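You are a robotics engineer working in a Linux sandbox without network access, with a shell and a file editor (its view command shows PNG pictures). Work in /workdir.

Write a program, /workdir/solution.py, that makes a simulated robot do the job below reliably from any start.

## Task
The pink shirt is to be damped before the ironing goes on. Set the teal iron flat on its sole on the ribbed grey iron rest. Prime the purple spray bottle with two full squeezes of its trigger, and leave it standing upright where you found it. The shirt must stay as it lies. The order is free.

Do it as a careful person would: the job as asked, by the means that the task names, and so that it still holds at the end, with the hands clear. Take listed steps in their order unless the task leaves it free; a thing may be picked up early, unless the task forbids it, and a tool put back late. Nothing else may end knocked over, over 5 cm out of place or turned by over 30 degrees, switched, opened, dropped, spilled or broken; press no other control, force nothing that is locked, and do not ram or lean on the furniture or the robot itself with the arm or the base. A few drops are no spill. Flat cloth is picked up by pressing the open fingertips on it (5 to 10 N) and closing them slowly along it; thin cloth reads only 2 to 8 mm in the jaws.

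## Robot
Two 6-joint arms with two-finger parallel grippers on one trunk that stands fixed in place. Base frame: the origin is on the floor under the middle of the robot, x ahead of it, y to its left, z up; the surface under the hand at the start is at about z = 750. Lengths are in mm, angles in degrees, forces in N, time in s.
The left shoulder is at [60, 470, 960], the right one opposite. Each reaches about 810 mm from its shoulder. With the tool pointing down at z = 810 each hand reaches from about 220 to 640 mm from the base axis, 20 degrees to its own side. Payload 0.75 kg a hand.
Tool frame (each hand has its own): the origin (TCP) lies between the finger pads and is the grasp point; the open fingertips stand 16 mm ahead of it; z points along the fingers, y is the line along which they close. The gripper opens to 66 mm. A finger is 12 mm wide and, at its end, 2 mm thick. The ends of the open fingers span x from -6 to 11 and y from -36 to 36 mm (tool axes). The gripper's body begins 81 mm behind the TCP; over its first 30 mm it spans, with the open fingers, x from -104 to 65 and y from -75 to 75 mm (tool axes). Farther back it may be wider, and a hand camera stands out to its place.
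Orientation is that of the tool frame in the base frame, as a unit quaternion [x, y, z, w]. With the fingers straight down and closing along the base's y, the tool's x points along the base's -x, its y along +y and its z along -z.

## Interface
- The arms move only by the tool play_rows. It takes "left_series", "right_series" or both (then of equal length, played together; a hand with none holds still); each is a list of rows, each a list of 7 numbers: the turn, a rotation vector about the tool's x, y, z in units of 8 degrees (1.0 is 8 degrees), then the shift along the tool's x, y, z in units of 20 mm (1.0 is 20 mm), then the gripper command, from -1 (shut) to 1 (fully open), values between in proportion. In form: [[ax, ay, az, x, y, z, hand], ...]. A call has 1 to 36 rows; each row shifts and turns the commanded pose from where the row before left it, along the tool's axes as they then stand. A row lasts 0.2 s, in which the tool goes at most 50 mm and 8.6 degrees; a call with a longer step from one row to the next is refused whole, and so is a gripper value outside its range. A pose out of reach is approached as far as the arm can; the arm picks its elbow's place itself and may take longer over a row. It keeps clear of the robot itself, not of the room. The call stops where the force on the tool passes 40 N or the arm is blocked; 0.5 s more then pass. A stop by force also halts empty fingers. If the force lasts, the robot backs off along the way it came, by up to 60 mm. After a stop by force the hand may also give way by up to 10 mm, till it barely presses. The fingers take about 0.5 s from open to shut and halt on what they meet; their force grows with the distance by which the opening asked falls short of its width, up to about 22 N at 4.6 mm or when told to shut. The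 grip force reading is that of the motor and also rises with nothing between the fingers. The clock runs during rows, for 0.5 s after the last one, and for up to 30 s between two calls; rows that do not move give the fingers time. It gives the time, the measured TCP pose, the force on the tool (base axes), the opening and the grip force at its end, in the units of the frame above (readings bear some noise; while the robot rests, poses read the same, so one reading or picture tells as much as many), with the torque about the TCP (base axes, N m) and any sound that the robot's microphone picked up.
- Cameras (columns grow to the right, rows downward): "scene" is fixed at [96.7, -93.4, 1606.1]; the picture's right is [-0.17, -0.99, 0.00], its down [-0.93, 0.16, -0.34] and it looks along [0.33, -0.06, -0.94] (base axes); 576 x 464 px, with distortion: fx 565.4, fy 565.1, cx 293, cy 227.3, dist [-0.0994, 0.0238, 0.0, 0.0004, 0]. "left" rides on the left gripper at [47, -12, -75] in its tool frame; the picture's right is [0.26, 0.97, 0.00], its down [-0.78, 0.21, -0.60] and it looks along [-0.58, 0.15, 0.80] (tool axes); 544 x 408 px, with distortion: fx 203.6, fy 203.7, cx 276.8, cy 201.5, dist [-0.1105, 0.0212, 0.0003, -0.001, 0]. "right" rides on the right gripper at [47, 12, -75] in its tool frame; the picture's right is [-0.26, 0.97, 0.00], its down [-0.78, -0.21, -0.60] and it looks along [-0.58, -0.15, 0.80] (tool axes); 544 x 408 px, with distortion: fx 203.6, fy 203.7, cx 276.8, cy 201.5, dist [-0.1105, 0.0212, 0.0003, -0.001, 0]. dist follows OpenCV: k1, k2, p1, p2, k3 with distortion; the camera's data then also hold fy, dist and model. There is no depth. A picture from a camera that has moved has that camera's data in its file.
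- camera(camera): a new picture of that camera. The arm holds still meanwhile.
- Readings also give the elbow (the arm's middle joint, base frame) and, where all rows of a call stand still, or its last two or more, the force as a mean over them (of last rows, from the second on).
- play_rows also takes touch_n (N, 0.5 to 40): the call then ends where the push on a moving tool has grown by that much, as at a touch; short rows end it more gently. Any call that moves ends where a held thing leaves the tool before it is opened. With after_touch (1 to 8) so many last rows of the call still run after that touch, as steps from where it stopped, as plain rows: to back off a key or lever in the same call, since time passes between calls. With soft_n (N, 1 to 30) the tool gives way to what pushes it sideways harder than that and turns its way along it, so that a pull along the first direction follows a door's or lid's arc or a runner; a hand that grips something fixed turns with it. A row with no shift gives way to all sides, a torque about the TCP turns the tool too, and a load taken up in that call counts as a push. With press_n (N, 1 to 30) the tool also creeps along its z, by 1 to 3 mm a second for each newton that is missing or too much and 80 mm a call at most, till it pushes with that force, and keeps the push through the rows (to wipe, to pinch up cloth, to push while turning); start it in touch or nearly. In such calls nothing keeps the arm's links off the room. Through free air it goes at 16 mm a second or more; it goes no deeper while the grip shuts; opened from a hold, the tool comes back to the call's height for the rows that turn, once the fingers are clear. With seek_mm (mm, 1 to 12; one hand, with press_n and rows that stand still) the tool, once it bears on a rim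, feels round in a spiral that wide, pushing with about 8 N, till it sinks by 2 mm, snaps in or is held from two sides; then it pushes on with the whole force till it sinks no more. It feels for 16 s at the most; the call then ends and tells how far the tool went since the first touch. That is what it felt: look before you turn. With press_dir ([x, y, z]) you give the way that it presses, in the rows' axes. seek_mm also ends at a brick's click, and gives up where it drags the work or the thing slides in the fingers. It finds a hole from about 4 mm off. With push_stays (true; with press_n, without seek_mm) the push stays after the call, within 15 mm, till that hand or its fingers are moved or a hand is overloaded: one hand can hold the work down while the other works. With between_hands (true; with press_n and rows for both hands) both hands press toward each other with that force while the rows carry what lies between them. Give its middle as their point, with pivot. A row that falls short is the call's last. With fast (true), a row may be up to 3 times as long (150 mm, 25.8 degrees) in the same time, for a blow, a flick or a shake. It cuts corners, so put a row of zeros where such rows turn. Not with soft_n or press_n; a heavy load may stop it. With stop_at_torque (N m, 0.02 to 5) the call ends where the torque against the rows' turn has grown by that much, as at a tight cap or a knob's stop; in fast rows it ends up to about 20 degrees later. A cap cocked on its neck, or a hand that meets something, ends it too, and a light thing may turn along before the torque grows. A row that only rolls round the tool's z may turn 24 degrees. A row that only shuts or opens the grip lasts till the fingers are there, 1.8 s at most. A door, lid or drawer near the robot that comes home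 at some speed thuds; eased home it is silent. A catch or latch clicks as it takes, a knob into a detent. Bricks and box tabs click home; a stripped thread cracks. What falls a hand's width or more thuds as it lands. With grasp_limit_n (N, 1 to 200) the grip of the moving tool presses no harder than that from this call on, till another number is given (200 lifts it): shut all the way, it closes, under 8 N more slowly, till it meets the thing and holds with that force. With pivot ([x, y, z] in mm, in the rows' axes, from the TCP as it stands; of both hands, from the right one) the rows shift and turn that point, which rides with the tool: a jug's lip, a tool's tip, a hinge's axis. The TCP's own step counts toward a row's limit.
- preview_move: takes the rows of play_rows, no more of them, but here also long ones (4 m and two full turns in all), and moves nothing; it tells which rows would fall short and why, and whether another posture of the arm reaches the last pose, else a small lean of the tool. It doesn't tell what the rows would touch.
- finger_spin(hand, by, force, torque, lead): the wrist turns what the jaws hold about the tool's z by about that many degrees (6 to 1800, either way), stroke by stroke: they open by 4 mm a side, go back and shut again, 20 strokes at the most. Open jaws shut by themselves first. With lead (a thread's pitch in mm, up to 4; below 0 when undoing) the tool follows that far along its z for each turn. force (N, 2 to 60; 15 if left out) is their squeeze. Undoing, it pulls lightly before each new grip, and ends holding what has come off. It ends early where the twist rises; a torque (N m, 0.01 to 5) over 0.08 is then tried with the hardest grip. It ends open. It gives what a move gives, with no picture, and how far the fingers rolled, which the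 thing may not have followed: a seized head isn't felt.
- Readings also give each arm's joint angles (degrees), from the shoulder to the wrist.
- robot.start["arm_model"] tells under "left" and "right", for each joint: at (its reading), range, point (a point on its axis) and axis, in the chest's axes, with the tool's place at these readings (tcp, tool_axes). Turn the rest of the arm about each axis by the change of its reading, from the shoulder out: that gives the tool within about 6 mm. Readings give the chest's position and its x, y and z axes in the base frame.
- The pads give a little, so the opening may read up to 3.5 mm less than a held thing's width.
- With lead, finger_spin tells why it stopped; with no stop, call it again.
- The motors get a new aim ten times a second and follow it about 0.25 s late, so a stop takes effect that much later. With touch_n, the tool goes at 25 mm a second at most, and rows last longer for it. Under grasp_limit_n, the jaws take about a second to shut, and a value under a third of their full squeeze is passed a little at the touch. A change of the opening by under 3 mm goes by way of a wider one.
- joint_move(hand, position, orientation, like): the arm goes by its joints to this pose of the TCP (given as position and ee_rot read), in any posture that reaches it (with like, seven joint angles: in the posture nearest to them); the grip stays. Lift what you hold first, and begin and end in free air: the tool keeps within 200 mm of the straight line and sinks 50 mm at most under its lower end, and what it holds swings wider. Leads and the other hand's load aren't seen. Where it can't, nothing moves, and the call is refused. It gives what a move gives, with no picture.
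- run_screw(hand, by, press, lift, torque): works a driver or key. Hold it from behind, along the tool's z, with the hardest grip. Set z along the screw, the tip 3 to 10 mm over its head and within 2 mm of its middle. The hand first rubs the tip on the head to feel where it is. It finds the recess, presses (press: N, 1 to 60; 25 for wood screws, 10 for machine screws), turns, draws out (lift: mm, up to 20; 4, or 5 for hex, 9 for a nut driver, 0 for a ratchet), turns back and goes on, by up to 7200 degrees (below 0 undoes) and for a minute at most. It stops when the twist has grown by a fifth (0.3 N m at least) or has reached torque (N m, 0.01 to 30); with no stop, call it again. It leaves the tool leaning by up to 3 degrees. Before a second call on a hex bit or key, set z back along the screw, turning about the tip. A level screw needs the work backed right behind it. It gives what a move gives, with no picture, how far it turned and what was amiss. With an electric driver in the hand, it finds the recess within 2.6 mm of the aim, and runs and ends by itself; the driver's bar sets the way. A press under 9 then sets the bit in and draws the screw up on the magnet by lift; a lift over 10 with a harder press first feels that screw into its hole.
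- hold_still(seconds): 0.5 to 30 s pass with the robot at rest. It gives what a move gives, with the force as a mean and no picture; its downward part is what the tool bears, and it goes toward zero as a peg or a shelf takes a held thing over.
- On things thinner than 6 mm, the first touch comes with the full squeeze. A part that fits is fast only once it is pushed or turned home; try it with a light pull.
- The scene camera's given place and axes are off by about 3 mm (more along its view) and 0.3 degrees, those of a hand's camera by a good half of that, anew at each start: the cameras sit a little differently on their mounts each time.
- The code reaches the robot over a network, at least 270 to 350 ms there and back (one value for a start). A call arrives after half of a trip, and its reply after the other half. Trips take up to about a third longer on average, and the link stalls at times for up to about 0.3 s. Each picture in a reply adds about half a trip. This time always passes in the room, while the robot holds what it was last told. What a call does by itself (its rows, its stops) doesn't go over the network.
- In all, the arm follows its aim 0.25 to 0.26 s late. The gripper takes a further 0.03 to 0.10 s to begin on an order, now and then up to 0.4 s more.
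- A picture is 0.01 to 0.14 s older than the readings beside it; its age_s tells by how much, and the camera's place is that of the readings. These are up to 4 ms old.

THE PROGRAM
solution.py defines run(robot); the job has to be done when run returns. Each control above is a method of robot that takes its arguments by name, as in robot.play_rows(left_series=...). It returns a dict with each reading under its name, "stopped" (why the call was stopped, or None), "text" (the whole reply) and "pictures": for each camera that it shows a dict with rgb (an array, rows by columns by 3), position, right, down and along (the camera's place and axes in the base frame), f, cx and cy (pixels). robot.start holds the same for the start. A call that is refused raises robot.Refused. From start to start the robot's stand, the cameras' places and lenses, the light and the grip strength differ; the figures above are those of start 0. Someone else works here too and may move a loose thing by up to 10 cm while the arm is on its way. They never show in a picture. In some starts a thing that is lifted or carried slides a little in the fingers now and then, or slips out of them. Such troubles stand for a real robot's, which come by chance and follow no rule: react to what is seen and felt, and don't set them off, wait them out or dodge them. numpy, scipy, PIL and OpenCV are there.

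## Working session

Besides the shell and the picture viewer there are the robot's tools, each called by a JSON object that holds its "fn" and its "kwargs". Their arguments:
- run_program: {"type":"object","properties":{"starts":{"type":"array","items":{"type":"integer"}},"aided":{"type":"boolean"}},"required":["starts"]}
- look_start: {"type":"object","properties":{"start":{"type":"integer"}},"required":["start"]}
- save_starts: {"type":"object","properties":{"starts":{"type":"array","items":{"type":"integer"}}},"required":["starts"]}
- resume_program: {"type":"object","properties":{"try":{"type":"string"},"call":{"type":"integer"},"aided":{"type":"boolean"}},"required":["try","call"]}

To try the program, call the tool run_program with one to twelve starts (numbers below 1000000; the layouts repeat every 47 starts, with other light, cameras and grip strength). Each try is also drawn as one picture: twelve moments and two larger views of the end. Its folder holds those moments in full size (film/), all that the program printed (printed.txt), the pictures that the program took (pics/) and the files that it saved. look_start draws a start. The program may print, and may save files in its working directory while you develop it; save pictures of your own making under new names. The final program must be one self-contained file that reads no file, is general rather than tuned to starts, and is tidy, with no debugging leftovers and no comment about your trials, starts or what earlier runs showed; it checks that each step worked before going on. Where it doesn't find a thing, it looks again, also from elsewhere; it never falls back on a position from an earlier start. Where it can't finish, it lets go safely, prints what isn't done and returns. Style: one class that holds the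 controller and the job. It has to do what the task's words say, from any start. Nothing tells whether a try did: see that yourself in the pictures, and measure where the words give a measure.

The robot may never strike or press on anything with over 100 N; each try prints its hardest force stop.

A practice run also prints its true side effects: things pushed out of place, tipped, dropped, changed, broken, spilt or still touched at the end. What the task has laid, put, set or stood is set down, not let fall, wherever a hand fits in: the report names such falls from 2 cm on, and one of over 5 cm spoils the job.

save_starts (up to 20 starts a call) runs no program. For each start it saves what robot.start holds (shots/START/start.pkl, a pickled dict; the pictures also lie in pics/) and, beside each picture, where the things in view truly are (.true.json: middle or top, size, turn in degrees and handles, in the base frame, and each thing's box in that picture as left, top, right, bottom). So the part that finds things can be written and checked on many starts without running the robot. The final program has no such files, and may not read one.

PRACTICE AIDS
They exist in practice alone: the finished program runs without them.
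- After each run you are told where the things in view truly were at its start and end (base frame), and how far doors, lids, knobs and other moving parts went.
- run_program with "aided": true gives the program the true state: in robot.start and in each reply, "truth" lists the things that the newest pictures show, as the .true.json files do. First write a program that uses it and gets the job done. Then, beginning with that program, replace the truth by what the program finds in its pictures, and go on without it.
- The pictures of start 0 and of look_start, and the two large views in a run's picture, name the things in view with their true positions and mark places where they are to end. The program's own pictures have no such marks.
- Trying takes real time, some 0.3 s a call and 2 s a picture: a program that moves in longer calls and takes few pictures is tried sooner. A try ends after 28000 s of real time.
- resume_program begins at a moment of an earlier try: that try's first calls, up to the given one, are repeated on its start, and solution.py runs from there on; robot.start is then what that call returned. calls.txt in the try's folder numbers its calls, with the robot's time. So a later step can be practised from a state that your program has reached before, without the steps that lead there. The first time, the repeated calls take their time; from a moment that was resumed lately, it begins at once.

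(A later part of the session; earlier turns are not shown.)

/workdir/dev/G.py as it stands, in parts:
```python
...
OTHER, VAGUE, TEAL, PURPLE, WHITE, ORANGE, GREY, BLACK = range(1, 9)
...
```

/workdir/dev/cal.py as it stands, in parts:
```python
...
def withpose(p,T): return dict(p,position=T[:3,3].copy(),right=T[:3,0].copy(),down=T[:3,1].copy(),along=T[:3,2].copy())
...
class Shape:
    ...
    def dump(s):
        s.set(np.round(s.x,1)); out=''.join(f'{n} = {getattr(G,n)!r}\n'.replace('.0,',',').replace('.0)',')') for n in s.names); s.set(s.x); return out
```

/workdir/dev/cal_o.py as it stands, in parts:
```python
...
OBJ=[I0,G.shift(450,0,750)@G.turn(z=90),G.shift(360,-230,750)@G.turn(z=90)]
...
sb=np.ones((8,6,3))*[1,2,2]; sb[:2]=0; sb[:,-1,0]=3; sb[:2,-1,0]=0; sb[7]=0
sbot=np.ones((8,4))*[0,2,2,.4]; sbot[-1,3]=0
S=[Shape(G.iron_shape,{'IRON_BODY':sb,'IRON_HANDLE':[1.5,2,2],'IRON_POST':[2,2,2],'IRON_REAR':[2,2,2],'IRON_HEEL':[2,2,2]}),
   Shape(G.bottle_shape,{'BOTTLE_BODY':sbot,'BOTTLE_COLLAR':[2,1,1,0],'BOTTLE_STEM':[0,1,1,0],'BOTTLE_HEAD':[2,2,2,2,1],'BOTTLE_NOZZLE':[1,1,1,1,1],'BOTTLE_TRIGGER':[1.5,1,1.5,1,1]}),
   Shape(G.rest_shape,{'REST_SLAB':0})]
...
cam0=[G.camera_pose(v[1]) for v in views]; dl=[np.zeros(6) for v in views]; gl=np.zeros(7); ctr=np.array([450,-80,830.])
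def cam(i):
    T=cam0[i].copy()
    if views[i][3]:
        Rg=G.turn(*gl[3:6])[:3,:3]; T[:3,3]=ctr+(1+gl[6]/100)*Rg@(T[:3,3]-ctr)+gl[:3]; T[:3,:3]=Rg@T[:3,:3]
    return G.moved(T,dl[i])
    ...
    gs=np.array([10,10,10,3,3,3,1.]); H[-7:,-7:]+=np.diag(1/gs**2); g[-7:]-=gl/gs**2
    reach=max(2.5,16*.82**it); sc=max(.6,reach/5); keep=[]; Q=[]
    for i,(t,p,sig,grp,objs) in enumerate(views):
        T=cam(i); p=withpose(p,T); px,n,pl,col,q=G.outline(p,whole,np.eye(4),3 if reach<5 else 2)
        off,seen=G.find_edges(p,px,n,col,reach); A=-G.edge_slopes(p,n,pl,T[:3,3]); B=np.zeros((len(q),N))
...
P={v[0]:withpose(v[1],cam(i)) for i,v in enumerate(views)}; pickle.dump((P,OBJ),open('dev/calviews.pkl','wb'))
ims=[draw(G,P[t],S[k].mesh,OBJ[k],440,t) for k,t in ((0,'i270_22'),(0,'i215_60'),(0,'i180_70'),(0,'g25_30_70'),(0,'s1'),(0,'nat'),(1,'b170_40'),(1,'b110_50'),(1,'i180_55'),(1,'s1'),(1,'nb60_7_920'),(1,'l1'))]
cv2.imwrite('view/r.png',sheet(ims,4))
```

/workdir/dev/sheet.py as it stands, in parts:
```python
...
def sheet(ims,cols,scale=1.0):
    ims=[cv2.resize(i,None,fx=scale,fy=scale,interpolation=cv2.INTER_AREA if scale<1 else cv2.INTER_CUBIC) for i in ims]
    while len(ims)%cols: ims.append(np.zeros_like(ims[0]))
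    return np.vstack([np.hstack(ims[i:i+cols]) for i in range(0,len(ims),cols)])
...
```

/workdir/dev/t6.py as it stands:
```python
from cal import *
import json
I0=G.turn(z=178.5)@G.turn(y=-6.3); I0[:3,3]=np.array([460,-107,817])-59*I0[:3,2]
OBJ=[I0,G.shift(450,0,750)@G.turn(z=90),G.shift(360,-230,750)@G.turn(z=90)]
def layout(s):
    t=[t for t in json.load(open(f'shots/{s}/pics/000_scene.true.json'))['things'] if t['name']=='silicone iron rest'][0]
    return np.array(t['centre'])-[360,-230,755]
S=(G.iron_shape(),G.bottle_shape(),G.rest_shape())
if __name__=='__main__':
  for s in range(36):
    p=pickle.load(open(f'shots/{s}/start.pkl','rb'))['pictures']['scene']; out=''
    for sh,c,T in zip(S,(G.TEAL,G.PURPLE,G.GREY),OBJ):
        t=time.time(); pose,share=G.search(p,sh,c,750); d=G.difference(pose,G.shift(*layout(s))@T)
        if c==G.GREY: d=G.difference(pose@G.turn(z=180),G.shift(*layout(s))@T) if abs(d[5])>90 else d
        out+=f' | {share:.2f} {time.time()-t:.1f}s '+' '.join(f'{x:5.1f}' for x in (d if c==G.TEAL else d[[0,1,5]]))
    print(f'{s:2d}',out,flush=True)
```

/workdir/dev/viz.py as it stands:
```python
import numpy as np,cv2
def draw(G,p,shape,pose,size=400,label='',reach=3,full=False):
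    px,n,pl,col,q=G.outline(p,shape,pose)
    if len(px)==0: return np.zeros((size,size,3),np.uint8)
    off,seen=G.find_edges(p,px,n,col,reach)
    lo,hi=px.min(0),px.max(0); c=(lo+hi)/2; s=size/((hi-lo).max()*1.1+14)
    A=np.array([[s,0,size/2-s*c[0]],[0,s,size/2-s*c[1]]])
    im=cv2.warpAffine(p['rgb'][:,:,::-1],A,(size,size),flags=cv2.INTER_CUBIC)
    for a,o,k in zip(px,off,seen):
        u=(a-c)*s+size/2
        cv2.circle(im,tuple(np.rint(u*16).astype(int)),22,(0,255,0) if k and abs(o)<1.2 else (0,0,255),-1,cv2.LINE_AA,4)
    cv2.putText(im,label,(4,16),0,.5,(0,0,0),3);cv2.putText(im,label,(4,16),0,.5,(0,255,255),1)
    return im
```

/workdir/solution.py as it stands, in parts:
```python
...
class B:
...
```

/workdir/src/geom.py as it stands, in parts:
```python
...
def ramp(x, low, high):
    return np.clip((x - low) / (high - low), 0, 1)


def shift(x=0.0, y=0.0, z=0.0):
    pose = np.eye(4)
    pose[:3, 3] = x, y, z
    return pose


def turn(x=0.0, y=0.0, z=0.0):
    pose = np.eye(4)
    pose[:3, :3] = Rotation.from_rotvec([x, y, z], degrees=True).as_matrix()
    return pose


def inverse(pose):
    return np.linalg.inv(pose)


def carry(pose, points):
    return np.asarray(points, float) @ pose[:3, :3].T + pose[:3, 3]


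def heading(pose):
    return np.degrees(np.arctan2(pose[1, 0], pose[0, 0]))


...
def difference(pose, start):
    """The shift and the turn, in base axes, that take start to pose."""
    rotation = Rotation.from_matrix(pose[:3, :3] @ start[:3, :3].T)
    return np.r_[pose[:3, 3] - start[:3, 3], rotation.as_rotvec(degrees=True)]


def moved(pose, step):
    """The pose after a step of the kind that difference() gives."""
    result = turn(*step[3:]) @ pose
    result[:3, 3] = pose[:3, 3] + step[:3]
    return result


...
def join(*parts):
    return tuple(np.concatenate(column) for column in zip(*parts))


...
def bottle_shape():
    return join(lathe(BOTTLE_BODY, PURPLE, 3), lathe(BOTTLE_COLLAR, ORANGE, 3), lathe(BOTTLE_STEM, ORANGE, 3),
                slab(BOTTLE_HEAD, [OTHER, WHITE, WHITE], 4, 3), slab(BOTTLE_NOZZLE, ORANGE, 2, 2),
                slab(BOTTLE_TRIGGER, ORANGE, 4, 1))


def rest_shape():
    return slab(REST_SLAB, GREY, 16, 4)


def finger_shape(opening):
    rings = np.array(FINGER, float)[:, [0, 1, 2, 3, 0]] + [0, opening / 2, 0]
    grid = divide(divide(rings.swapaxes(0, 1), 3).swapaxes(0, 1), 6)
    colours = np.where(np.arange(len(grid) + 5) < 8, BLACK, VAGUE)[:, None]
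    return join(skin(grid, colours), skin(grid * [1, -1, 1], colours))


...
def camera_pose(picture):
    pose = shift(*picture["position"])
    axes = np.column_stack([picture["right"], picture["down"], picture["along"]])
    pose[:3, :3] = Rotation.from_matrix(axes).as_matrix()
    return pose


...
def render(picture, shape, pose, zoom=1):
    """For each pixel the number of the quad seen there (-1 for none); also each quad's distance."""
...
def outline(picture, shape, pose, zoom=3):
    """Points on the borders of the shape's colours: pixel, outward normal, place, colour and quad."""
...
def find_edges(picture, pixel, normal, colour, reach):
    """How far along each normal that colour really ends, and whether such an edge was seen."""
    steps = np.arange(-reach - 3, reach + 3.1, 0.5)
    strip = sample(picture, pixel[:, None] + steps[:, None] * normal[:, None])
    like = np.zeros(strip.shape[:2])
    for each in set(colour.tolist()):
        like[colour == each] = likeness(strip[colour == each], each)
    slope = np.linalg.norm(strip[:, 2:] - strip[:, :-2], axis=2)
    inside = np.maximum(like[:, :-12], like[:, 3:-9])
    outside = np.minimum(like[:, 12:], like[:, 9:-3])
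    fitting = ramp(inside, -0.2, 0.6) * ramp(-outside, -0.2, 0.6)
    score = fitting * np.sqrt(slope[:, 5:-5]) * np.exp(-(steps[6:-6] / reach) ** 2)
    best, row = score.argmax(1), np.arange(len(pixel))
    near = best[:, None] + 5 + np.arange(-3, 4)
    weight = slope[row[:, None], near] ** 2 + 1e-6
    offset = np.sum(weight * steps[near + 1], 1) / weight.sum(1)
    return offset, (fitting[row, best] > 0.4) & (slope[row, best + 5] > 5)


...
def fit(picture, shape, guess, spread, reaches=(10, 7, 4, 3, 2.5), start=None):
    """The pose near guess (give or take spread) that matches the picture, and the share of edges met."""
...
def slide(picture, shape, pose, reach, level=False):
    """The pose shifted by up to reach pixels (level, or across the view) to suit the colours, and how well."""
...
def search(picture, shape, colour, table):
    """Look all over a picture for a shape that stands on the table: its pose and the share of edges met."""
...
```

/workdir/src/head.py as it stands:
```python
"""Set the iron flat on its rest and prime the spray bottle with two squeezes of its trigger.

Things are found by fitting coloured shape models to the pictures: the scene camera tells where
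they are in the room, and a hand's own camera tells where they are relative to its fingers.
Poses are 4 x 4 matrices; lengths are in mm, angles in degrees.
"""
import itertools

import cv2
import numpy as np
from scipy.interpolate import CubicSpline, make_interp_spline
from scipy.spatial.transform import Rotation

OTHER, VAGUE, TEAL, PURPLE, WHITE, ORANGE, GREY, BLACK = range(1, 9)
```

```bash
cd /workdir; cat >> dev/viz.py <<'E'
def whole(G,p,items,label='',sc=1):
    im=cv2.resize(p['rgb'][:,:,::-1],None,fx=sc,fy=sc,interpolation=cv2.INTER_CUBIC).copy()
    for shape,pose in items:
        if pose is None: continue
        px,n,pl,col,q=G.outline(p,shape,pose)
        if len(px)==0: continue
        off,seen=G.find_edges(p,px,n,col,3)
        for a,o,k in zip(px,off,seen):
            cv2.circle(im,tuple(np.rint(((a+.5)*sc-.5)*16).astype(int)),14,(0,255,0) if k and abs(o)<1.2 else (0,0,255),-1,cv2.LINE_AA,4)
    cv2.putText(im,label,(4,16),0,.5,(0,0,0),3);cv2.putText(im,label,(4,16),0,.5,(0,255,255),1)
    return im
E
cat > dev/t7.py <<'E'
from t6 import *
from viz import whole
ims=[]
for s in map(int,sys.argv[1:]):
    p=pickle.load(open(f'shots/{s}/start.pkl','rb'))['pictures']['scene']
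    ims.append(whole(G,p,[(sh,G.search(p,sh,c,750)[0]) for sh,c in zip(S,(G.TEAL,G.PURPLE,G.GREY))],str(s)))
cv2.imwrite('view/r.png',sheet(ims,3))
E
python dev/t7.py 4 5 29 30 15 23
```

```text
(no output)
```

View /workdir/view/r.png

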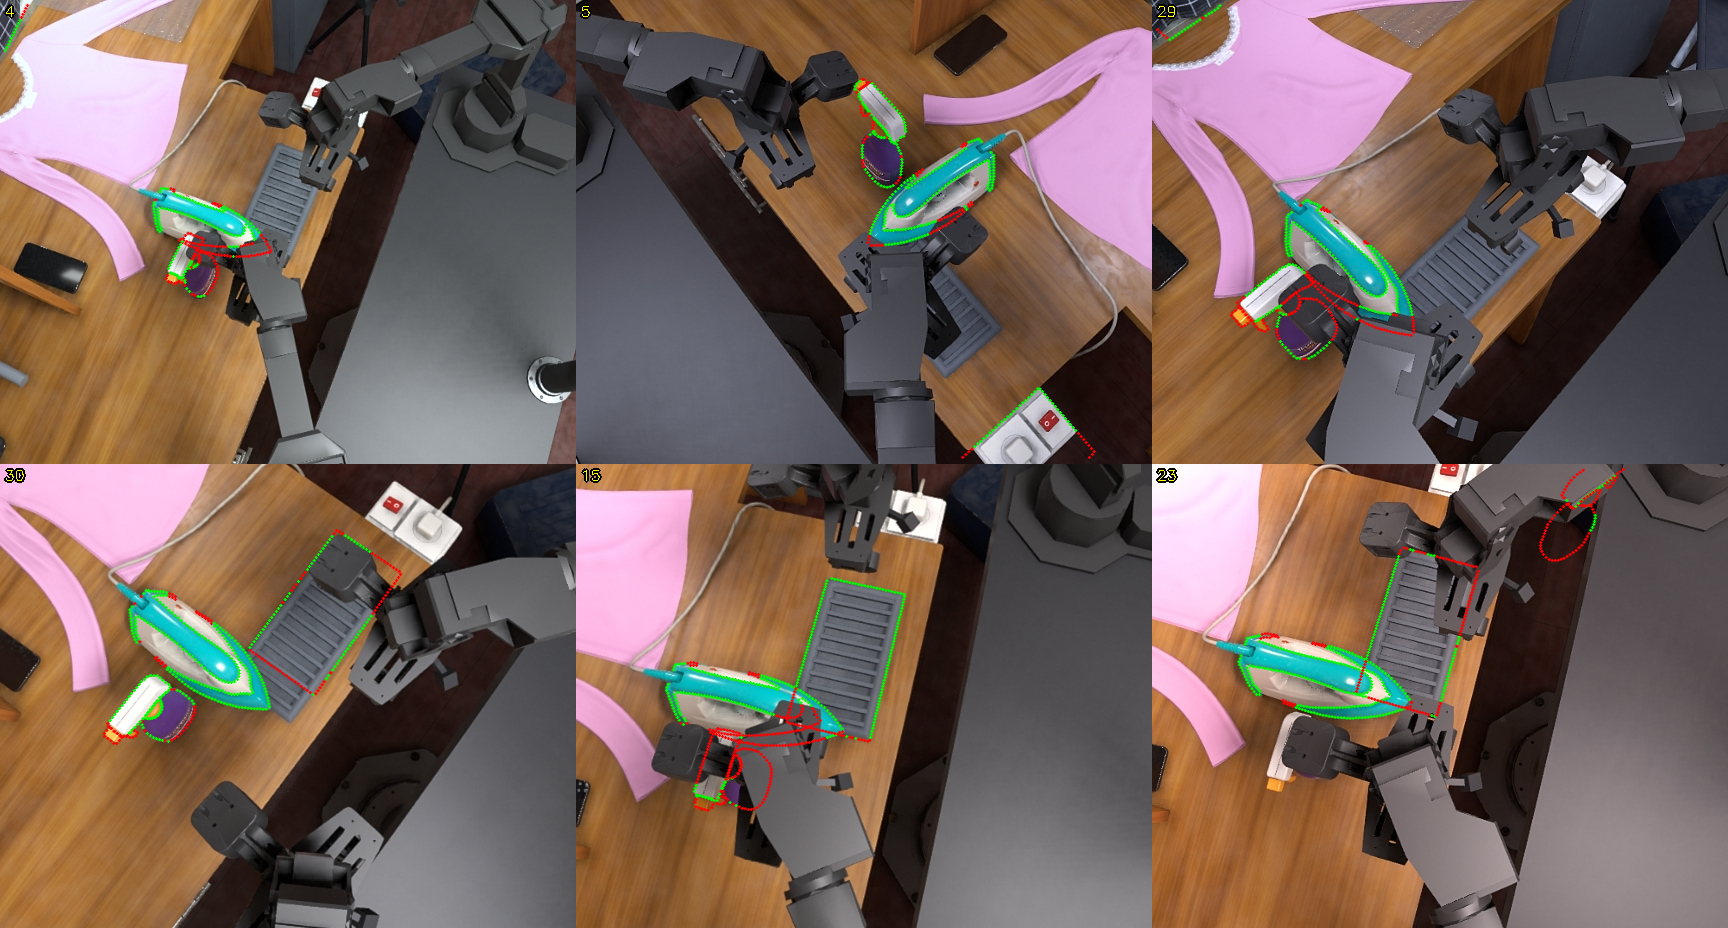

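```bash
cd /workdir; python - <<'E'
s=open('dev/cal_o.py').read()
s=s.replace("sbot[-1,3]=0","sbot[-1,3]=0; sbot[-2,3]=0; sbot[4:6,0]=3; sbot[6,0]=3")
s=s.replace("def cam(i):","""for i,v in enumerate(views):
    if v[0][0] in 'ln':
        wh=G.join(*[(G.carry(T,s.fn()[0]),s.fn()[1]) for s,T in zip(S[:2],OBJ)]); c=G.shift(450,-30,860); wh=(G.carry(G.inverse(c),wh[0]),wh[1])
        T,sc=G.slide(dict(v[1]),wh,c,50); T,share=G.fit(v[1],wh,c,[12,12,12,3,3,3],start=T); T2=c@G.inverse(T)@cam0[i]
        if share>.25: dl[i]=G.difference(T2,cam0[i])
        print(v[0],round(sc,2),round(share,2),dl[i])
def cam(i):""")
s=s.replace("reach=max(2.5,16*.82**it)","reach=max(2.5,10*.82**it)").replace("*(it>7)","*(it>4)").replace("it<=7","it<=4")
s=s.replace("(0,'i270_22'),(0,'i215_60'),(0,'i180_70'),(0,'g25_30_70'),(0,'s1'),(0,'nat'),(1,'b170_40'),(1,'b110_50'),(1,'i180_55'),(1,'s1'),(1,'nb60_7_920'),(1,'l1')","(0,'s1'),(0,'nat'),(1,'b170_40'),(1,'b110_50'),(1,'s1'),(1,'nb150_7_920'),(1,'nb100_7_920'),(1,'nb60_7_920'),(1,'nb60_7_890'),(1,'nb60_40_920'),(1,'nb60_-25_920'),(1,'nb100_7_880')")
s=s.replace("T=cam(i); p=withpose(p,T);","T=cam(i); p=withpose(p,T); p.pop('maps',0);")
open('dev/cal_o.py','w').write(s)
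E
time python dev/cal_o.py | cut -c1-400 | tail -42
```

```text
l25 0.53 0.73 [-6.6 -3.5 -4.9  0.4 -3.   1.3]
l26 0.57 0.76 [-13.6  -0.5  -2.   -2.6  -0.9  -3.8]
l27 0.56 0.69 [-5.4  7.  -5.2 -1.7 -1.1 -3.9]
l28 0.5 0.73 [-8.9  2.8 -3.8 -0.1 -1.4  2.4]
l29 0.55 0.75 [-5.7 -1.7 -3.5  1.1 -2.3  0.1]
l30 0.52 0.78 [-3.4  5.6 -2.   1.4  1.1 -4.5]
l31 0.43 0.81 [-3.9 11.6 -6.4  1.3 -0.5  0.8]
l32 0.53 0.86 [0.4 7.3 0.5 0.8 0.2 2.4]
l33 0.48 0.81 [-8.6  7.7 -1.2 -2.5 -0.8 -0.2]
l34 0.28 0.86 [ 3.3  6.1 -5.4  4.4 -1.3 -2.1]
l35 0.48 0.56 [-3.7  3.9 -4.4 -0.9 -0.8  0.6]
nb150_7_920 0.54 0.6 [-10.3  -7.7  -7.3   0.3  -2.1  -1.6]
nb100_7_920 0.45 0.64 [-9.3 -6.9 -7.8  0.6 -2.5 -1.8]
nb60_7_920 0.41 0.62 [-8.1 -7.1 -4.   0.4 -1.5 -1.8]
nb60_7_890 0.49 0.61 [-5.1 -7.7 -4.7  0.7 -1.9 -2. ]
nb60_7_950 0.41 0.65 [ -2.6  -8.6 -11.    0.4  -5.3  -1. ]
nb60_40_920 0.36 0.62 [-5.6 -6.6 -4.1  0.1 -0.8 -2. ]
nb60_-25_920 0.4 0.71 [-8.2 -3.4 -7.4  0.8 -3.3 -3.3]
nb100_7_880 0.48 0.59 [-3.1 -7.1 -2.2  0.6 -0.9 -1.9]
npre 0.52 0.75 [ 3.8  0.6 -2.7 -0.6  0.2  1. ]
nat 0.6 0.81 [ 1.5  0.3 -2.9 -0.2 -0.3  1.1]
0 0.461 [ 0.6  0.4  0.4 -0.1  0.1 -0.1 -0.3]
5 0.718 [ 1.1  0.6  0.7 -0.1  0.1 -0.2 -0.7]
10 0.792 [ 1.2  0.5  0.8 -0.1  0.1 -0.3 -0.7]
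15 0.796 [ 1.3  0.4  0.9 -0.   0.  -0.3 -0.7]
20 0.797 [ 1.3  0.5  1.   0.   0.  -0.3 -0.7]
25 0.796 [ 1.3  0.5  1.2  0.   0.  -0.3 -0.8]
[]
IRON_BODY = [[(-78, 0, 0), (-35, 0, 0), (10, 0, 0), (55, 0, 0), (90, 0, 0), (120, 0, 0)], [(-78, 47, 0), (-35, 51, 0), (10, 49, 0), (55, 37, 0), (90, 20, 0), (120, 0, 0)], [(-77.9, 48.8, 6.2), (-35, 52.6, 7.2), (10.1, 48.9, 5.1), (54.9, 36.7, 4), (92, 18.9, 3.9), (120.7, 0, 5.7)], [(-78, 50.6, 12.2), (-35.1, 52.6, 14.9), (11.2, 51.1, 16), (54.7, 40, 17.4), (90.9, 23.6, 16.8), (124.3, 0, 15.8)], [(
IRON_HANDLE = [[(-118, 0, 90), (-80, 0, 88), (-30, 0, 91), (15, 0, 88), (45, 0, 81), (62, 0, 76), (72, 0, 75)], [(-118, 12, 90), (-80, 11.6, 90.4), (-30, 11.9, 93.7), (14.9, 13.3, 90.3), (45, 14, 83), (62, 10, 77), (72, 0, 76)], [(-118.1, 19.8, 92.9), (-80.1, 16.9, 101.5), (-30, 14.8, 104.1), (14.8, 16.6, 101.8), (45.7, 17.7, 93.6), (64.2, 11.9, 82.1), (70.4, 0, 78.7)], [(-118.2, 17.7, 98.2), (-80
IRON_POST = [[(32, 0, 52), (30, 0, 82)], [(38, 24, 48), (34, 15, 82)], [(66.1, 14, 48), (60.1, 12, 77)], [(87.3, 0, 48), (73.3, 0, 75.1)]]
IRON_REAR = [[(-116, 0, 15), (-78, 0, 15)], [(-116, 46.1, 15), (-78.1, 48.1, 18)], [(-115, 39.6, 47.7), (-78.1, 44.8, 46.1)], [(-113.8, 19.6, 93.2), (-78, 15.1, 92)], [(-114, 0, 92), (-78, 0, 92)]]
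IRON_HEEL = [[(-121.8, 0, 11.1), (-116, 0, 11)], [(-124.1, 50.1, 13.4), (-114.8, 49.1, 12.3)], [(-122.6, 41.5, 49.1), (-112.6, 39.9, 47.8)], [(-123.8, 19.2, 98.8), (-116.9, 19.6, 100.5)], [(-124.7, 0, 97.5), (-116.7, 0, 97.6)]]
BOTTLE_BODY = [(0, 39.4, 24.8, 2.6), (8, 39.8, 26.3, 3), (62, 40.8, 25.7, 3), (80, 40.1, 25.1, 2.9), (103.1, 29.6, 18.5, 2.9), (123.4, 19, 17.1, 2.5), (139.3, 13.5, 13.1, 2), (160, 13.1, 13.6, 2)]
BOTTLE_COLLAR = [(161.3, 16.9, 16.4, 2), (179.8, 16.1, 14.2, 2)]
BOTTLE_STEM = [(180, 10.1, 9, 2), (192, 9.6, 6.6, 2)]
BOTTLE_HEAD = [((-38.4, 183.2), (-39.3, 185.3), 11), ((-32.4, 180.5), (-32, 208.2), 11.4), ((-25.3, 184.9), (-29.1, 215.1), 11.2), ((-15.5, 191.2), (-20.6, 219.8), 11.3), ((13.7, 193), (12.7, 221.6), 11.2), ((45.1, 202.6), (44.3, 222.7), 11.3)]
BOTTLE_NOZZLE = [((43.6, 204.7), (43.3, 218.8), 7.5), ((58.7, 204.6), (58.9, 219.7), 8)]
BOTTLE_TRIGGER = [((38.9, 151.2), (43.6, 151.5), 6.4), ((40.3, 170.5), (48.6, 170.7), 6.1), ((33, 198.8), (41.1, 199.8), 6.7)]

scene [-0.9  0.7  3.4 -0.1  0.   0. ] [1.6 1.2 2.8 0.1 0.2 0.2]
left [-2.4  3.2 -0.5  0.  -0.7 -0.7] [2.9 3.2 3.3 2.  1.5 2.5]
real	1m12.235s
user	2m2.928s
sys	0m0.993s
```

View /workdir/view/r.png

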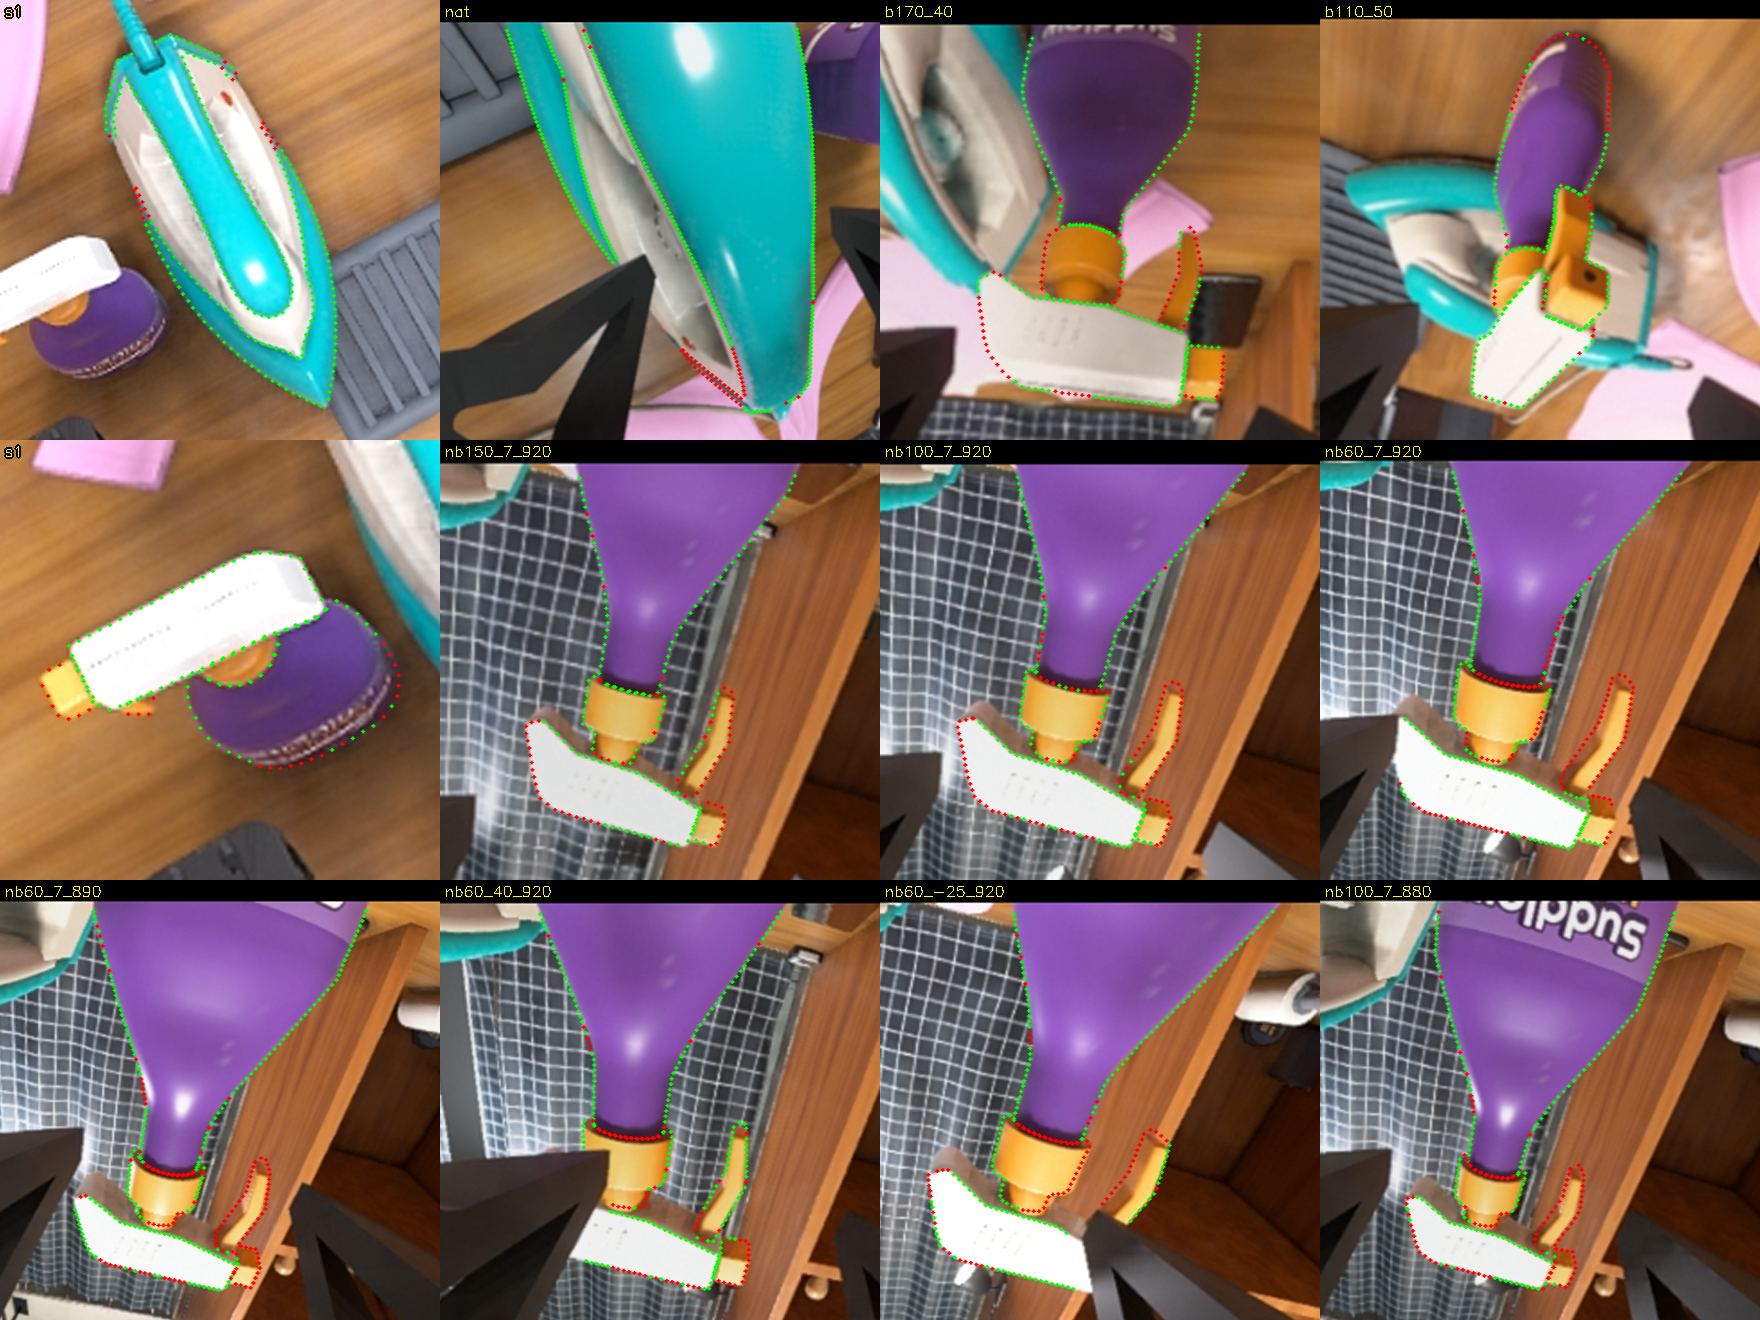

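```bash
cd /workdir; python - <<'E'
import re
s=open('src/shapes.py').read()
a=s.index('BOTTLE_BODY = '); b=s.index('REST_SLAB')
s=s[:a]+'''BOTTLE_BODY = [(0, 39, 25, 2.6), (8, 40, 26, 3), (62, 40.5, 26, 3), (80, 40, 25, 2.9), (103, 29.5, 19.5, 2.7),
               (123, 19, 16.5, 2.4), (139, 13.2, 13.2, 2), (161, 13, 13, 2)]
BOTTLE_COLLAR = [(161, 16.3, 16.3, 2), (180, 16, 16, 2)]
BOTTLE_STEM = [(180, 9.7, 9.7, 2), (192, 9.2, 9.2, 2)]
# A slab is a row of cuts through a flat part, each two (x, z) points and the half width.
BOTTLE_HEAD = [((-38.5, 183), (-39.5, 185.5), 11.3), ((-32.5, 180.5), (-32, 208), 11.3),
               ((-25.5, 185), (-29, 215), 11.3), ((-15.5, 191), (-20.5, 220), 11.3),
               ((13.5, 193), (12.5, 221.5), 11.3), ((45, 202.5), (44.5, 222.5), 11.3)]
BOTTLE_NOZZLE = [((44, 204.5), (44, 219), 7.7), ((59, 204.5), (59, 219), 7.7)]
BOTTLE_TRIGGER = [((39, 151), (43.6, 151.5), 6.4), ((40.3, 170.5), (48.6, 170.7), 6.4), ((33, 199), (41, 200), 6.4)]
'''+s[b:]
open('src/shapes.py','w').write(s)
s=open('src/geom.py').read()
s=s.replace('''    fitting = ramp(inside, -0.2, 0.6) * ramp(-outside, -0.2, 0.6)
''','''    contrast = ramp(np.linalg.norm(strip[:, 9:-3] - strip[:, 3:-9], axis=2), 25, 70)
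    contrast *= np.isin(colour, (WHITE, ORANGE))[:, None]
    fitting = ramp(inside, -0.2, 0.6) * np.maximum(ramp(-outside, -0.2, 0.6), 0.7 * contrast)
''')
open('src/geom.py','w').write(s)
E
cat > dev/e5.py <<'E'


import pickle
np.set_printoptions(precision=1, suppress=True, linewidth=180)
DOWN = turn(y=180)
class Job:
    def __init__(self, robot):
        self.robot = robot
        self.state = robot.start
        self.aim = {h: self.pose(h) for h in ("left", "right")}
        self.grip = {"left": 1.0, "right": 1.0}
        self.mount = {h: inverse(self.pose(h)) @ camera_pose(robot.start["pictures"][h]) for h in self.aim}
        self.log = []
    def pose(self, hand):
        pose = shift(*self.state[hand + "_position"])
        pose[:3, :3] = Rotation.from_quat(self.state[hand + "_ee_rot"]).as_matrix()
        return pose
    def rows(self, hand, step, pace, grips=None):
        n = max(1, int(np.ceil(max(np.linalg.norm(step[:3]) / pace, np.linalg.norm(step[3:]) / min(8, pace / 3)))))
        if grips is not None: n = len(grips)
        rows = []
        for i in range(n):
            axes = moved(self.aim[hand], step * i / n)[:3, :3]
            if grips is not None: self.grip[hand] = grips[i]
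            rows.append([float(x) for x in (*(step[3:] @ axes / n / 8), *(step[:3] @ axes / n / 20), self.grip[hand])])
        return rows
    def step(self, hand, step, pace=30, grips=None, **kw):
        step = np.asarray(step, float); rows = self.rows(hand, step, pace, grips)
        for i in range(0, len(rows), 36):
            self.state = self.robot.play_rows(**{hand + "_series": rows[i:i + 36]}, **kw)
            if self.state["stopped"]: print("STOP", self.state["text"]); self.aim[hand] = self.pose(hand); return
        self.aim[hand] = moved(self.aim[hand], step)
    def go(self, hand, target, pace=30): self.step(hand, difference(target, self.aim[hand]), pace)
    def settle(self, hand, target, tol=1.0, n=12, pace=10):
        for i in range(n):
            e = difference(target, self.pose(hand))
            print("   settle", i, e, "lag", difference(self.aim[hand], self.pose(hand)), self.state[hand + "_joint angles"])
            if np.abs(e[:3]).max() < tol and np.abs(e[3:]).max() < 2 * tol: break
            self.step(hand, e, pace)
    def look(self, c, tag=""):
        r = self.robot.camera(camera=c); p = dict(r["pictures"][c])
        self.log.append((tag, c, r, {k: v for k, v in self.state.items() if k != "pictures"}))
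        if c != "scene":
            p["tool"] = camera_pose(p) @ inverse(self.mount[c])
            m = (render(p, finger_shape(self.state[c + "_width"]), p["tool"])[0] >= 0).astype(np.uint8)
            p["fingers"] = cv2.dilate(m, np.ones((13, 13)))
        self.truth = {t["name"]: t for t in r.get("truth", [])}
        return p
    def say(self, tag, hand="left"):
        s = self.state; T = getattr(self, "truth", {})
        b = T.get("linen spray", {}); t = T.get("linen spray trigger", {})
        print(tag, "t", s["time"], self.pose(hand)[:3, 3], "F", s[hand + "_contact_force"], "w", s[hand + "_width"], s[hand + "_grasp_force"], "| bottle", b.get("centre"), b.get("yaw"), b.get("tilt"), "trig", t.get("now"), [l for l in s["text"].split("\n") if "sound" in l.lower() or "hear" in l.lower()])

def run(robot):
    j = Job(robot); B = bottle_shape()
    j.go("left", shift(300, 380, 1080) @ DOWN); j.go("right", shift(300, -400, 1080) @ DOWN)
    p = j.look("scene", "survey"); bottle, share = search(p, B, PURPLE, 750); print(bottle[:3, 3], heading(bottle), share)
    grasp = shift(15.5, 3, 152); grasp[:3, :3] = np.array([[0, 0, -1], [1, 0, 0], [0, -1, 0]]).T
    j.go("left", shift(z=70) @ bottle @ grasp @ shift(z=-170))
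    j.go("left", bottle @ grasp @ shift(z=-130))
    p = j.look("left", "far")
    fing, share = fit(dict(p, fingers=0 * p["fingers"]), finger_shape(j.state["left_width"]), p["tool"], [1.5, 1.5, 2, .1, .1, .1]); off = inverse(p["tool"]) @ fing
    print("finger offset", off[:3, 3], share)
    for gap in (130, 70, 35, 35, 0, 0):
        if gap < 130:
            j.settle("left", bottle @ grasp @ shift(z=-gap) @ inverse(off), 1.0 if gap < 50 else 3, pace=6)
            p = j.look("left", f"gap{gap}")
        guess = bottle @ shift(z=160); S = (B[0] - [0, 0, 160], B[1])
        st, sc = slide(p, S, guess, 40); pose, share = fit(p, S, guess, [15, 15, 15, 3, 3, 4], start=st)
        bottle = pose @ shift(z=-160)
        print("gap", gap, "change", difference(pose, guess), round(sc, 2), round(share, 2), "tool in bottle", difference(inverse(bottle) @ p["tool"] @ off, grasp))
        j.say("")
    for k in range(2):
        for w in (62, 58, 54, 50, 46, 42, 38, 0):
            was = j.state["left_width"]
            back = -np.clip((min(was, 59) - max(w, 43)) / 2, 0, 9)
            j.step("left", np.r_[bottle[:3, 0] * back * 0, 0, 0, 0], grips=[w / 33 - 1] * 2); j.look("left", f"w{w}"); j.say(f"w{w}")
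        print(j.state["text"])
        j.look("scene", "squeezed")
        j.step("left", np.zeros(6), grips=np.linspace(.3, 1, 6)); j.look("left", "open"); j.say("open")
    j.step("left", np.r_[-j.aim["left"][:3, 2] * 100, 0, 0, 0], 10); j.look("scene", "end"); j.say("end")
    pickle.dump(j.log, open("log.pkl", "wb"))
E
cat src/head.py src/shapes.py src/geom.py > dev/G.py; cat dev/G.py dev/e5.py > solution.py; python -c "
import numpy as np
g=np.array([[0,0,-1],[1,0,0],[0,-1,0]]).T; print(np.linalg.det(g))"
```

```text
1.0
```

{"fn": "run_program", "kwargs": {"starts": [6], "aided": true}}

```text
start 6: the program ran to its end; ended at 67 s after 60 calls; force stops 0; side effects: sprayer trigger was pressed out of turn; picture: runs/007_start6/film.png
truly, at the start (base frame, mm): iron middle [460.0, -107.0, 817.0], turned 179.0 degrees; silicone iron rest middle [360.0, -230.0, 755.0], turned -90.0 degrees; linen spray trigger middle [450.0, 39.0, 930.0], turned to -0.0 degrees (shut 0.0, open 20.0); linen spray middle [450.0, 8.0, 862.0], turned -90.0 degrees; heat dial middle [475.0, -107.0, 817.0], turned to 0.0 degrees (shut 0.0, open 270.0); cord guard middle [602.0, -110.0, 842.0], turned to -10.0 degrees (shut -10.0, open 100.0); iron plug middle [310.0, -520.0, 755.0], turned 0.0 degrees; socket switch middle [382.0, -513.0, 752.0], turned to 12.0 degrees (shut -12.0, open 12.0)
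truly, at the end (base frame, mm): iron middle [460.0, -107.0, 817.0], turned 179.0 degrees; silicone iron rest middle [360.0, -230.0, 755.0], turned -90.0 degrees; linen spray trigger middle [449.0, 59.0, 930.0], turned to -0.0 degrees (shut 0.0, open 20.0); linen spray middle [448.0, 28.0, 862.0], turned -92.0 degrees; heat dial middle [475.0, -107.0, 817.0], turned to 0.0 degrees (shut 0.0, open 270.0); cord guard middle [602.0, -110.0, 842.0], turned to -10.0 degrees (shut -10.0, open 100.0); iron plug middle [310.0, -520.0, 755.0], turned 0.0 degrees; socket switch middle [382.0, -513.0, 752.0], turned to 12.0 degrees (shut -12.0, open 12.0); phone middle [765.0, 98.0, 754.0], turned -87.0 degrees
truly, parts that move: linen spray trigger turns from 0 (shut) to 20 (open) degrees: -0 at the start, -0 to 10.8 on the way, -0 at the end; heat dial turns from 0 (shut) to 270 (open) degrees: 0 at the start, 0 to 0 on the way, 0 at the end; cord guard turns from -10 (shut) to 100 (open) degrees: -10 at the start, -10 to -10 on the way, -10 at the end; socket switch turns from -12 (shut) to 12 (open) degrees: 12 at the start, 12 to 12 on the way, 12 at the end
0.003, -0.004]
right_contact_force: [-0.2, 0.5, -0.9]
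right_mean force: [-0.63, -0.62, -0.46]
right_moment: [0.12, -0.16, 0.03]
right_width: 65.9
right_grasp_force: 0.1
right_joint angles: [15.9, -20.5, 0.0, 107.4, 0.4, 93.4, 15.9]
right_elbow: [14.5, -484.4, 1261.9]
left joints allow a turn about the tool's z of: [310.0, -30.0]
chest position: [0.0, 0.1, 960.0]
chest axes: [[1.0, 0.0, 0.0], [0.0, 1.0, 0.0], [0.0, 0.0, 1.0]]
open t 45.9 [454.2  25.9 898.4] F [-1.5, 6.9, 1.6] w 66.0 0.0 | bottle [448.0, 32.0, 862.0] -92.0 0 trig -0.0 []
w62 t 47.6 [454.1  25.8 898.8] F [-1.6, 6.8, 2.5] w 61.9 0.1 | bottle [448.0, 32.0, 862.0] -92.0 0 trig -0.0 []
w58 t 49.3 [454.1  26.  898.5] F [-2.2, 5.4, 0.7] w 57.7 0.0 | bottle [448.0, 32.0, 862.0] -92.0 0 trig -0.0 []
w54 t 51.0 [454.1  25.2 898.7] F [-0.4, 0.3, -0.7] w 54.0 0.0 | bottle [448.0, 32.0, 862.0] -92.0 0 trig -0.0 []
w50 t 52.7 [454.   25.6 898.2] F [0.4, -1.8, -1.6] w 50.1 0.0 | bottle [448.0, 32.0, 862.0] -92.0 0 trig -0.0 []
w46 t 54.4 [453.9  24.9 898.8] F [1.6, -6.3, -1.0] w 46.0 0.1 | bottle [448.0, 32.0, 862.0] -92.0 0 trig -0.0 []
w42 t 56.1 [453.8  25.3 898.3] F [1.3, -2.1, -1.7] w 41.8 0.0 | bottle [448.0, 32.0, 862.0] -92.0 0 trig -0.0 []
w38 t 57.9 [453.8  26.2 897.9] F [0.2, -1.2, 0.0] w 38.2 0.9 | bottle [448.0, 31.0, 863.0] -92.0 0 trig -0.0 []
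w0 t 59.8 [454.1  26.5 897.7] F [2.4, -6.7, 0.2] w 24.5 29.6 | bottle [448.0, 25.0, 863.0] -92.0 2 trig -0.0 []
time: 59.8
left_position: [454.1, 26.5, 897.7]
left_ee_rot: [-0.057, 0.714, -0.019, 0.698]
left_contact_force: [2.4, -6.7, 0.2]
left_mean force: [2.31, -6.14, -0.13]
left_moment: [0.02, 0.1, 0.18]
left_width: 24.5
left_grasp_force: 29.6
left_joint angles: [66.8, 50.9, 0.0, 80.9, -102.6, 74.0, 139.3]
left_elbow: [166.7, 222.9, 1102.5]
right_position: [299.3, -400.2, 1078.0]
right_ee_rot: [0.0, 1.0, 0.003, -0.004]
right_contact_force: [1.0, -0.5, -0.4]
right_mean force: [-0.34, -0.16, -0.3]
right_moment: [0.08, -0.06, 0.03]
right_width: 65.9
right_grasp_force: 0.1
right_joint angles: [15.9, -20.5, 0.0, 107.4, 0.4, 93.4, 15.9]
right_elbow: [14.5, -484.4, 1261.9]
left joints allow a turn about the tool's z of: [310.0, -30.0]
chest position: [0.0, 0.1, 960.0]
chest axes: [[1.0, 0.0, 0.0], [0.0, 1.0, 0.0], [0.0, 0.0, 1.0]]
open t 62.9 [453.4  25.3 898.1] F [3.0, -8.1, -0.8] w 65.4 0.0 | bottle [448.0, 29.0, 863.0] -92.0 1 trig -0.0 []
end t 66.5 [354.8  20.9 889.8] F [3.1, -16.8, -10.4] w 65.5 0.0 | bottle [448.0, 28.0, 862.0] -92.0 0 trig -0.0 []
```

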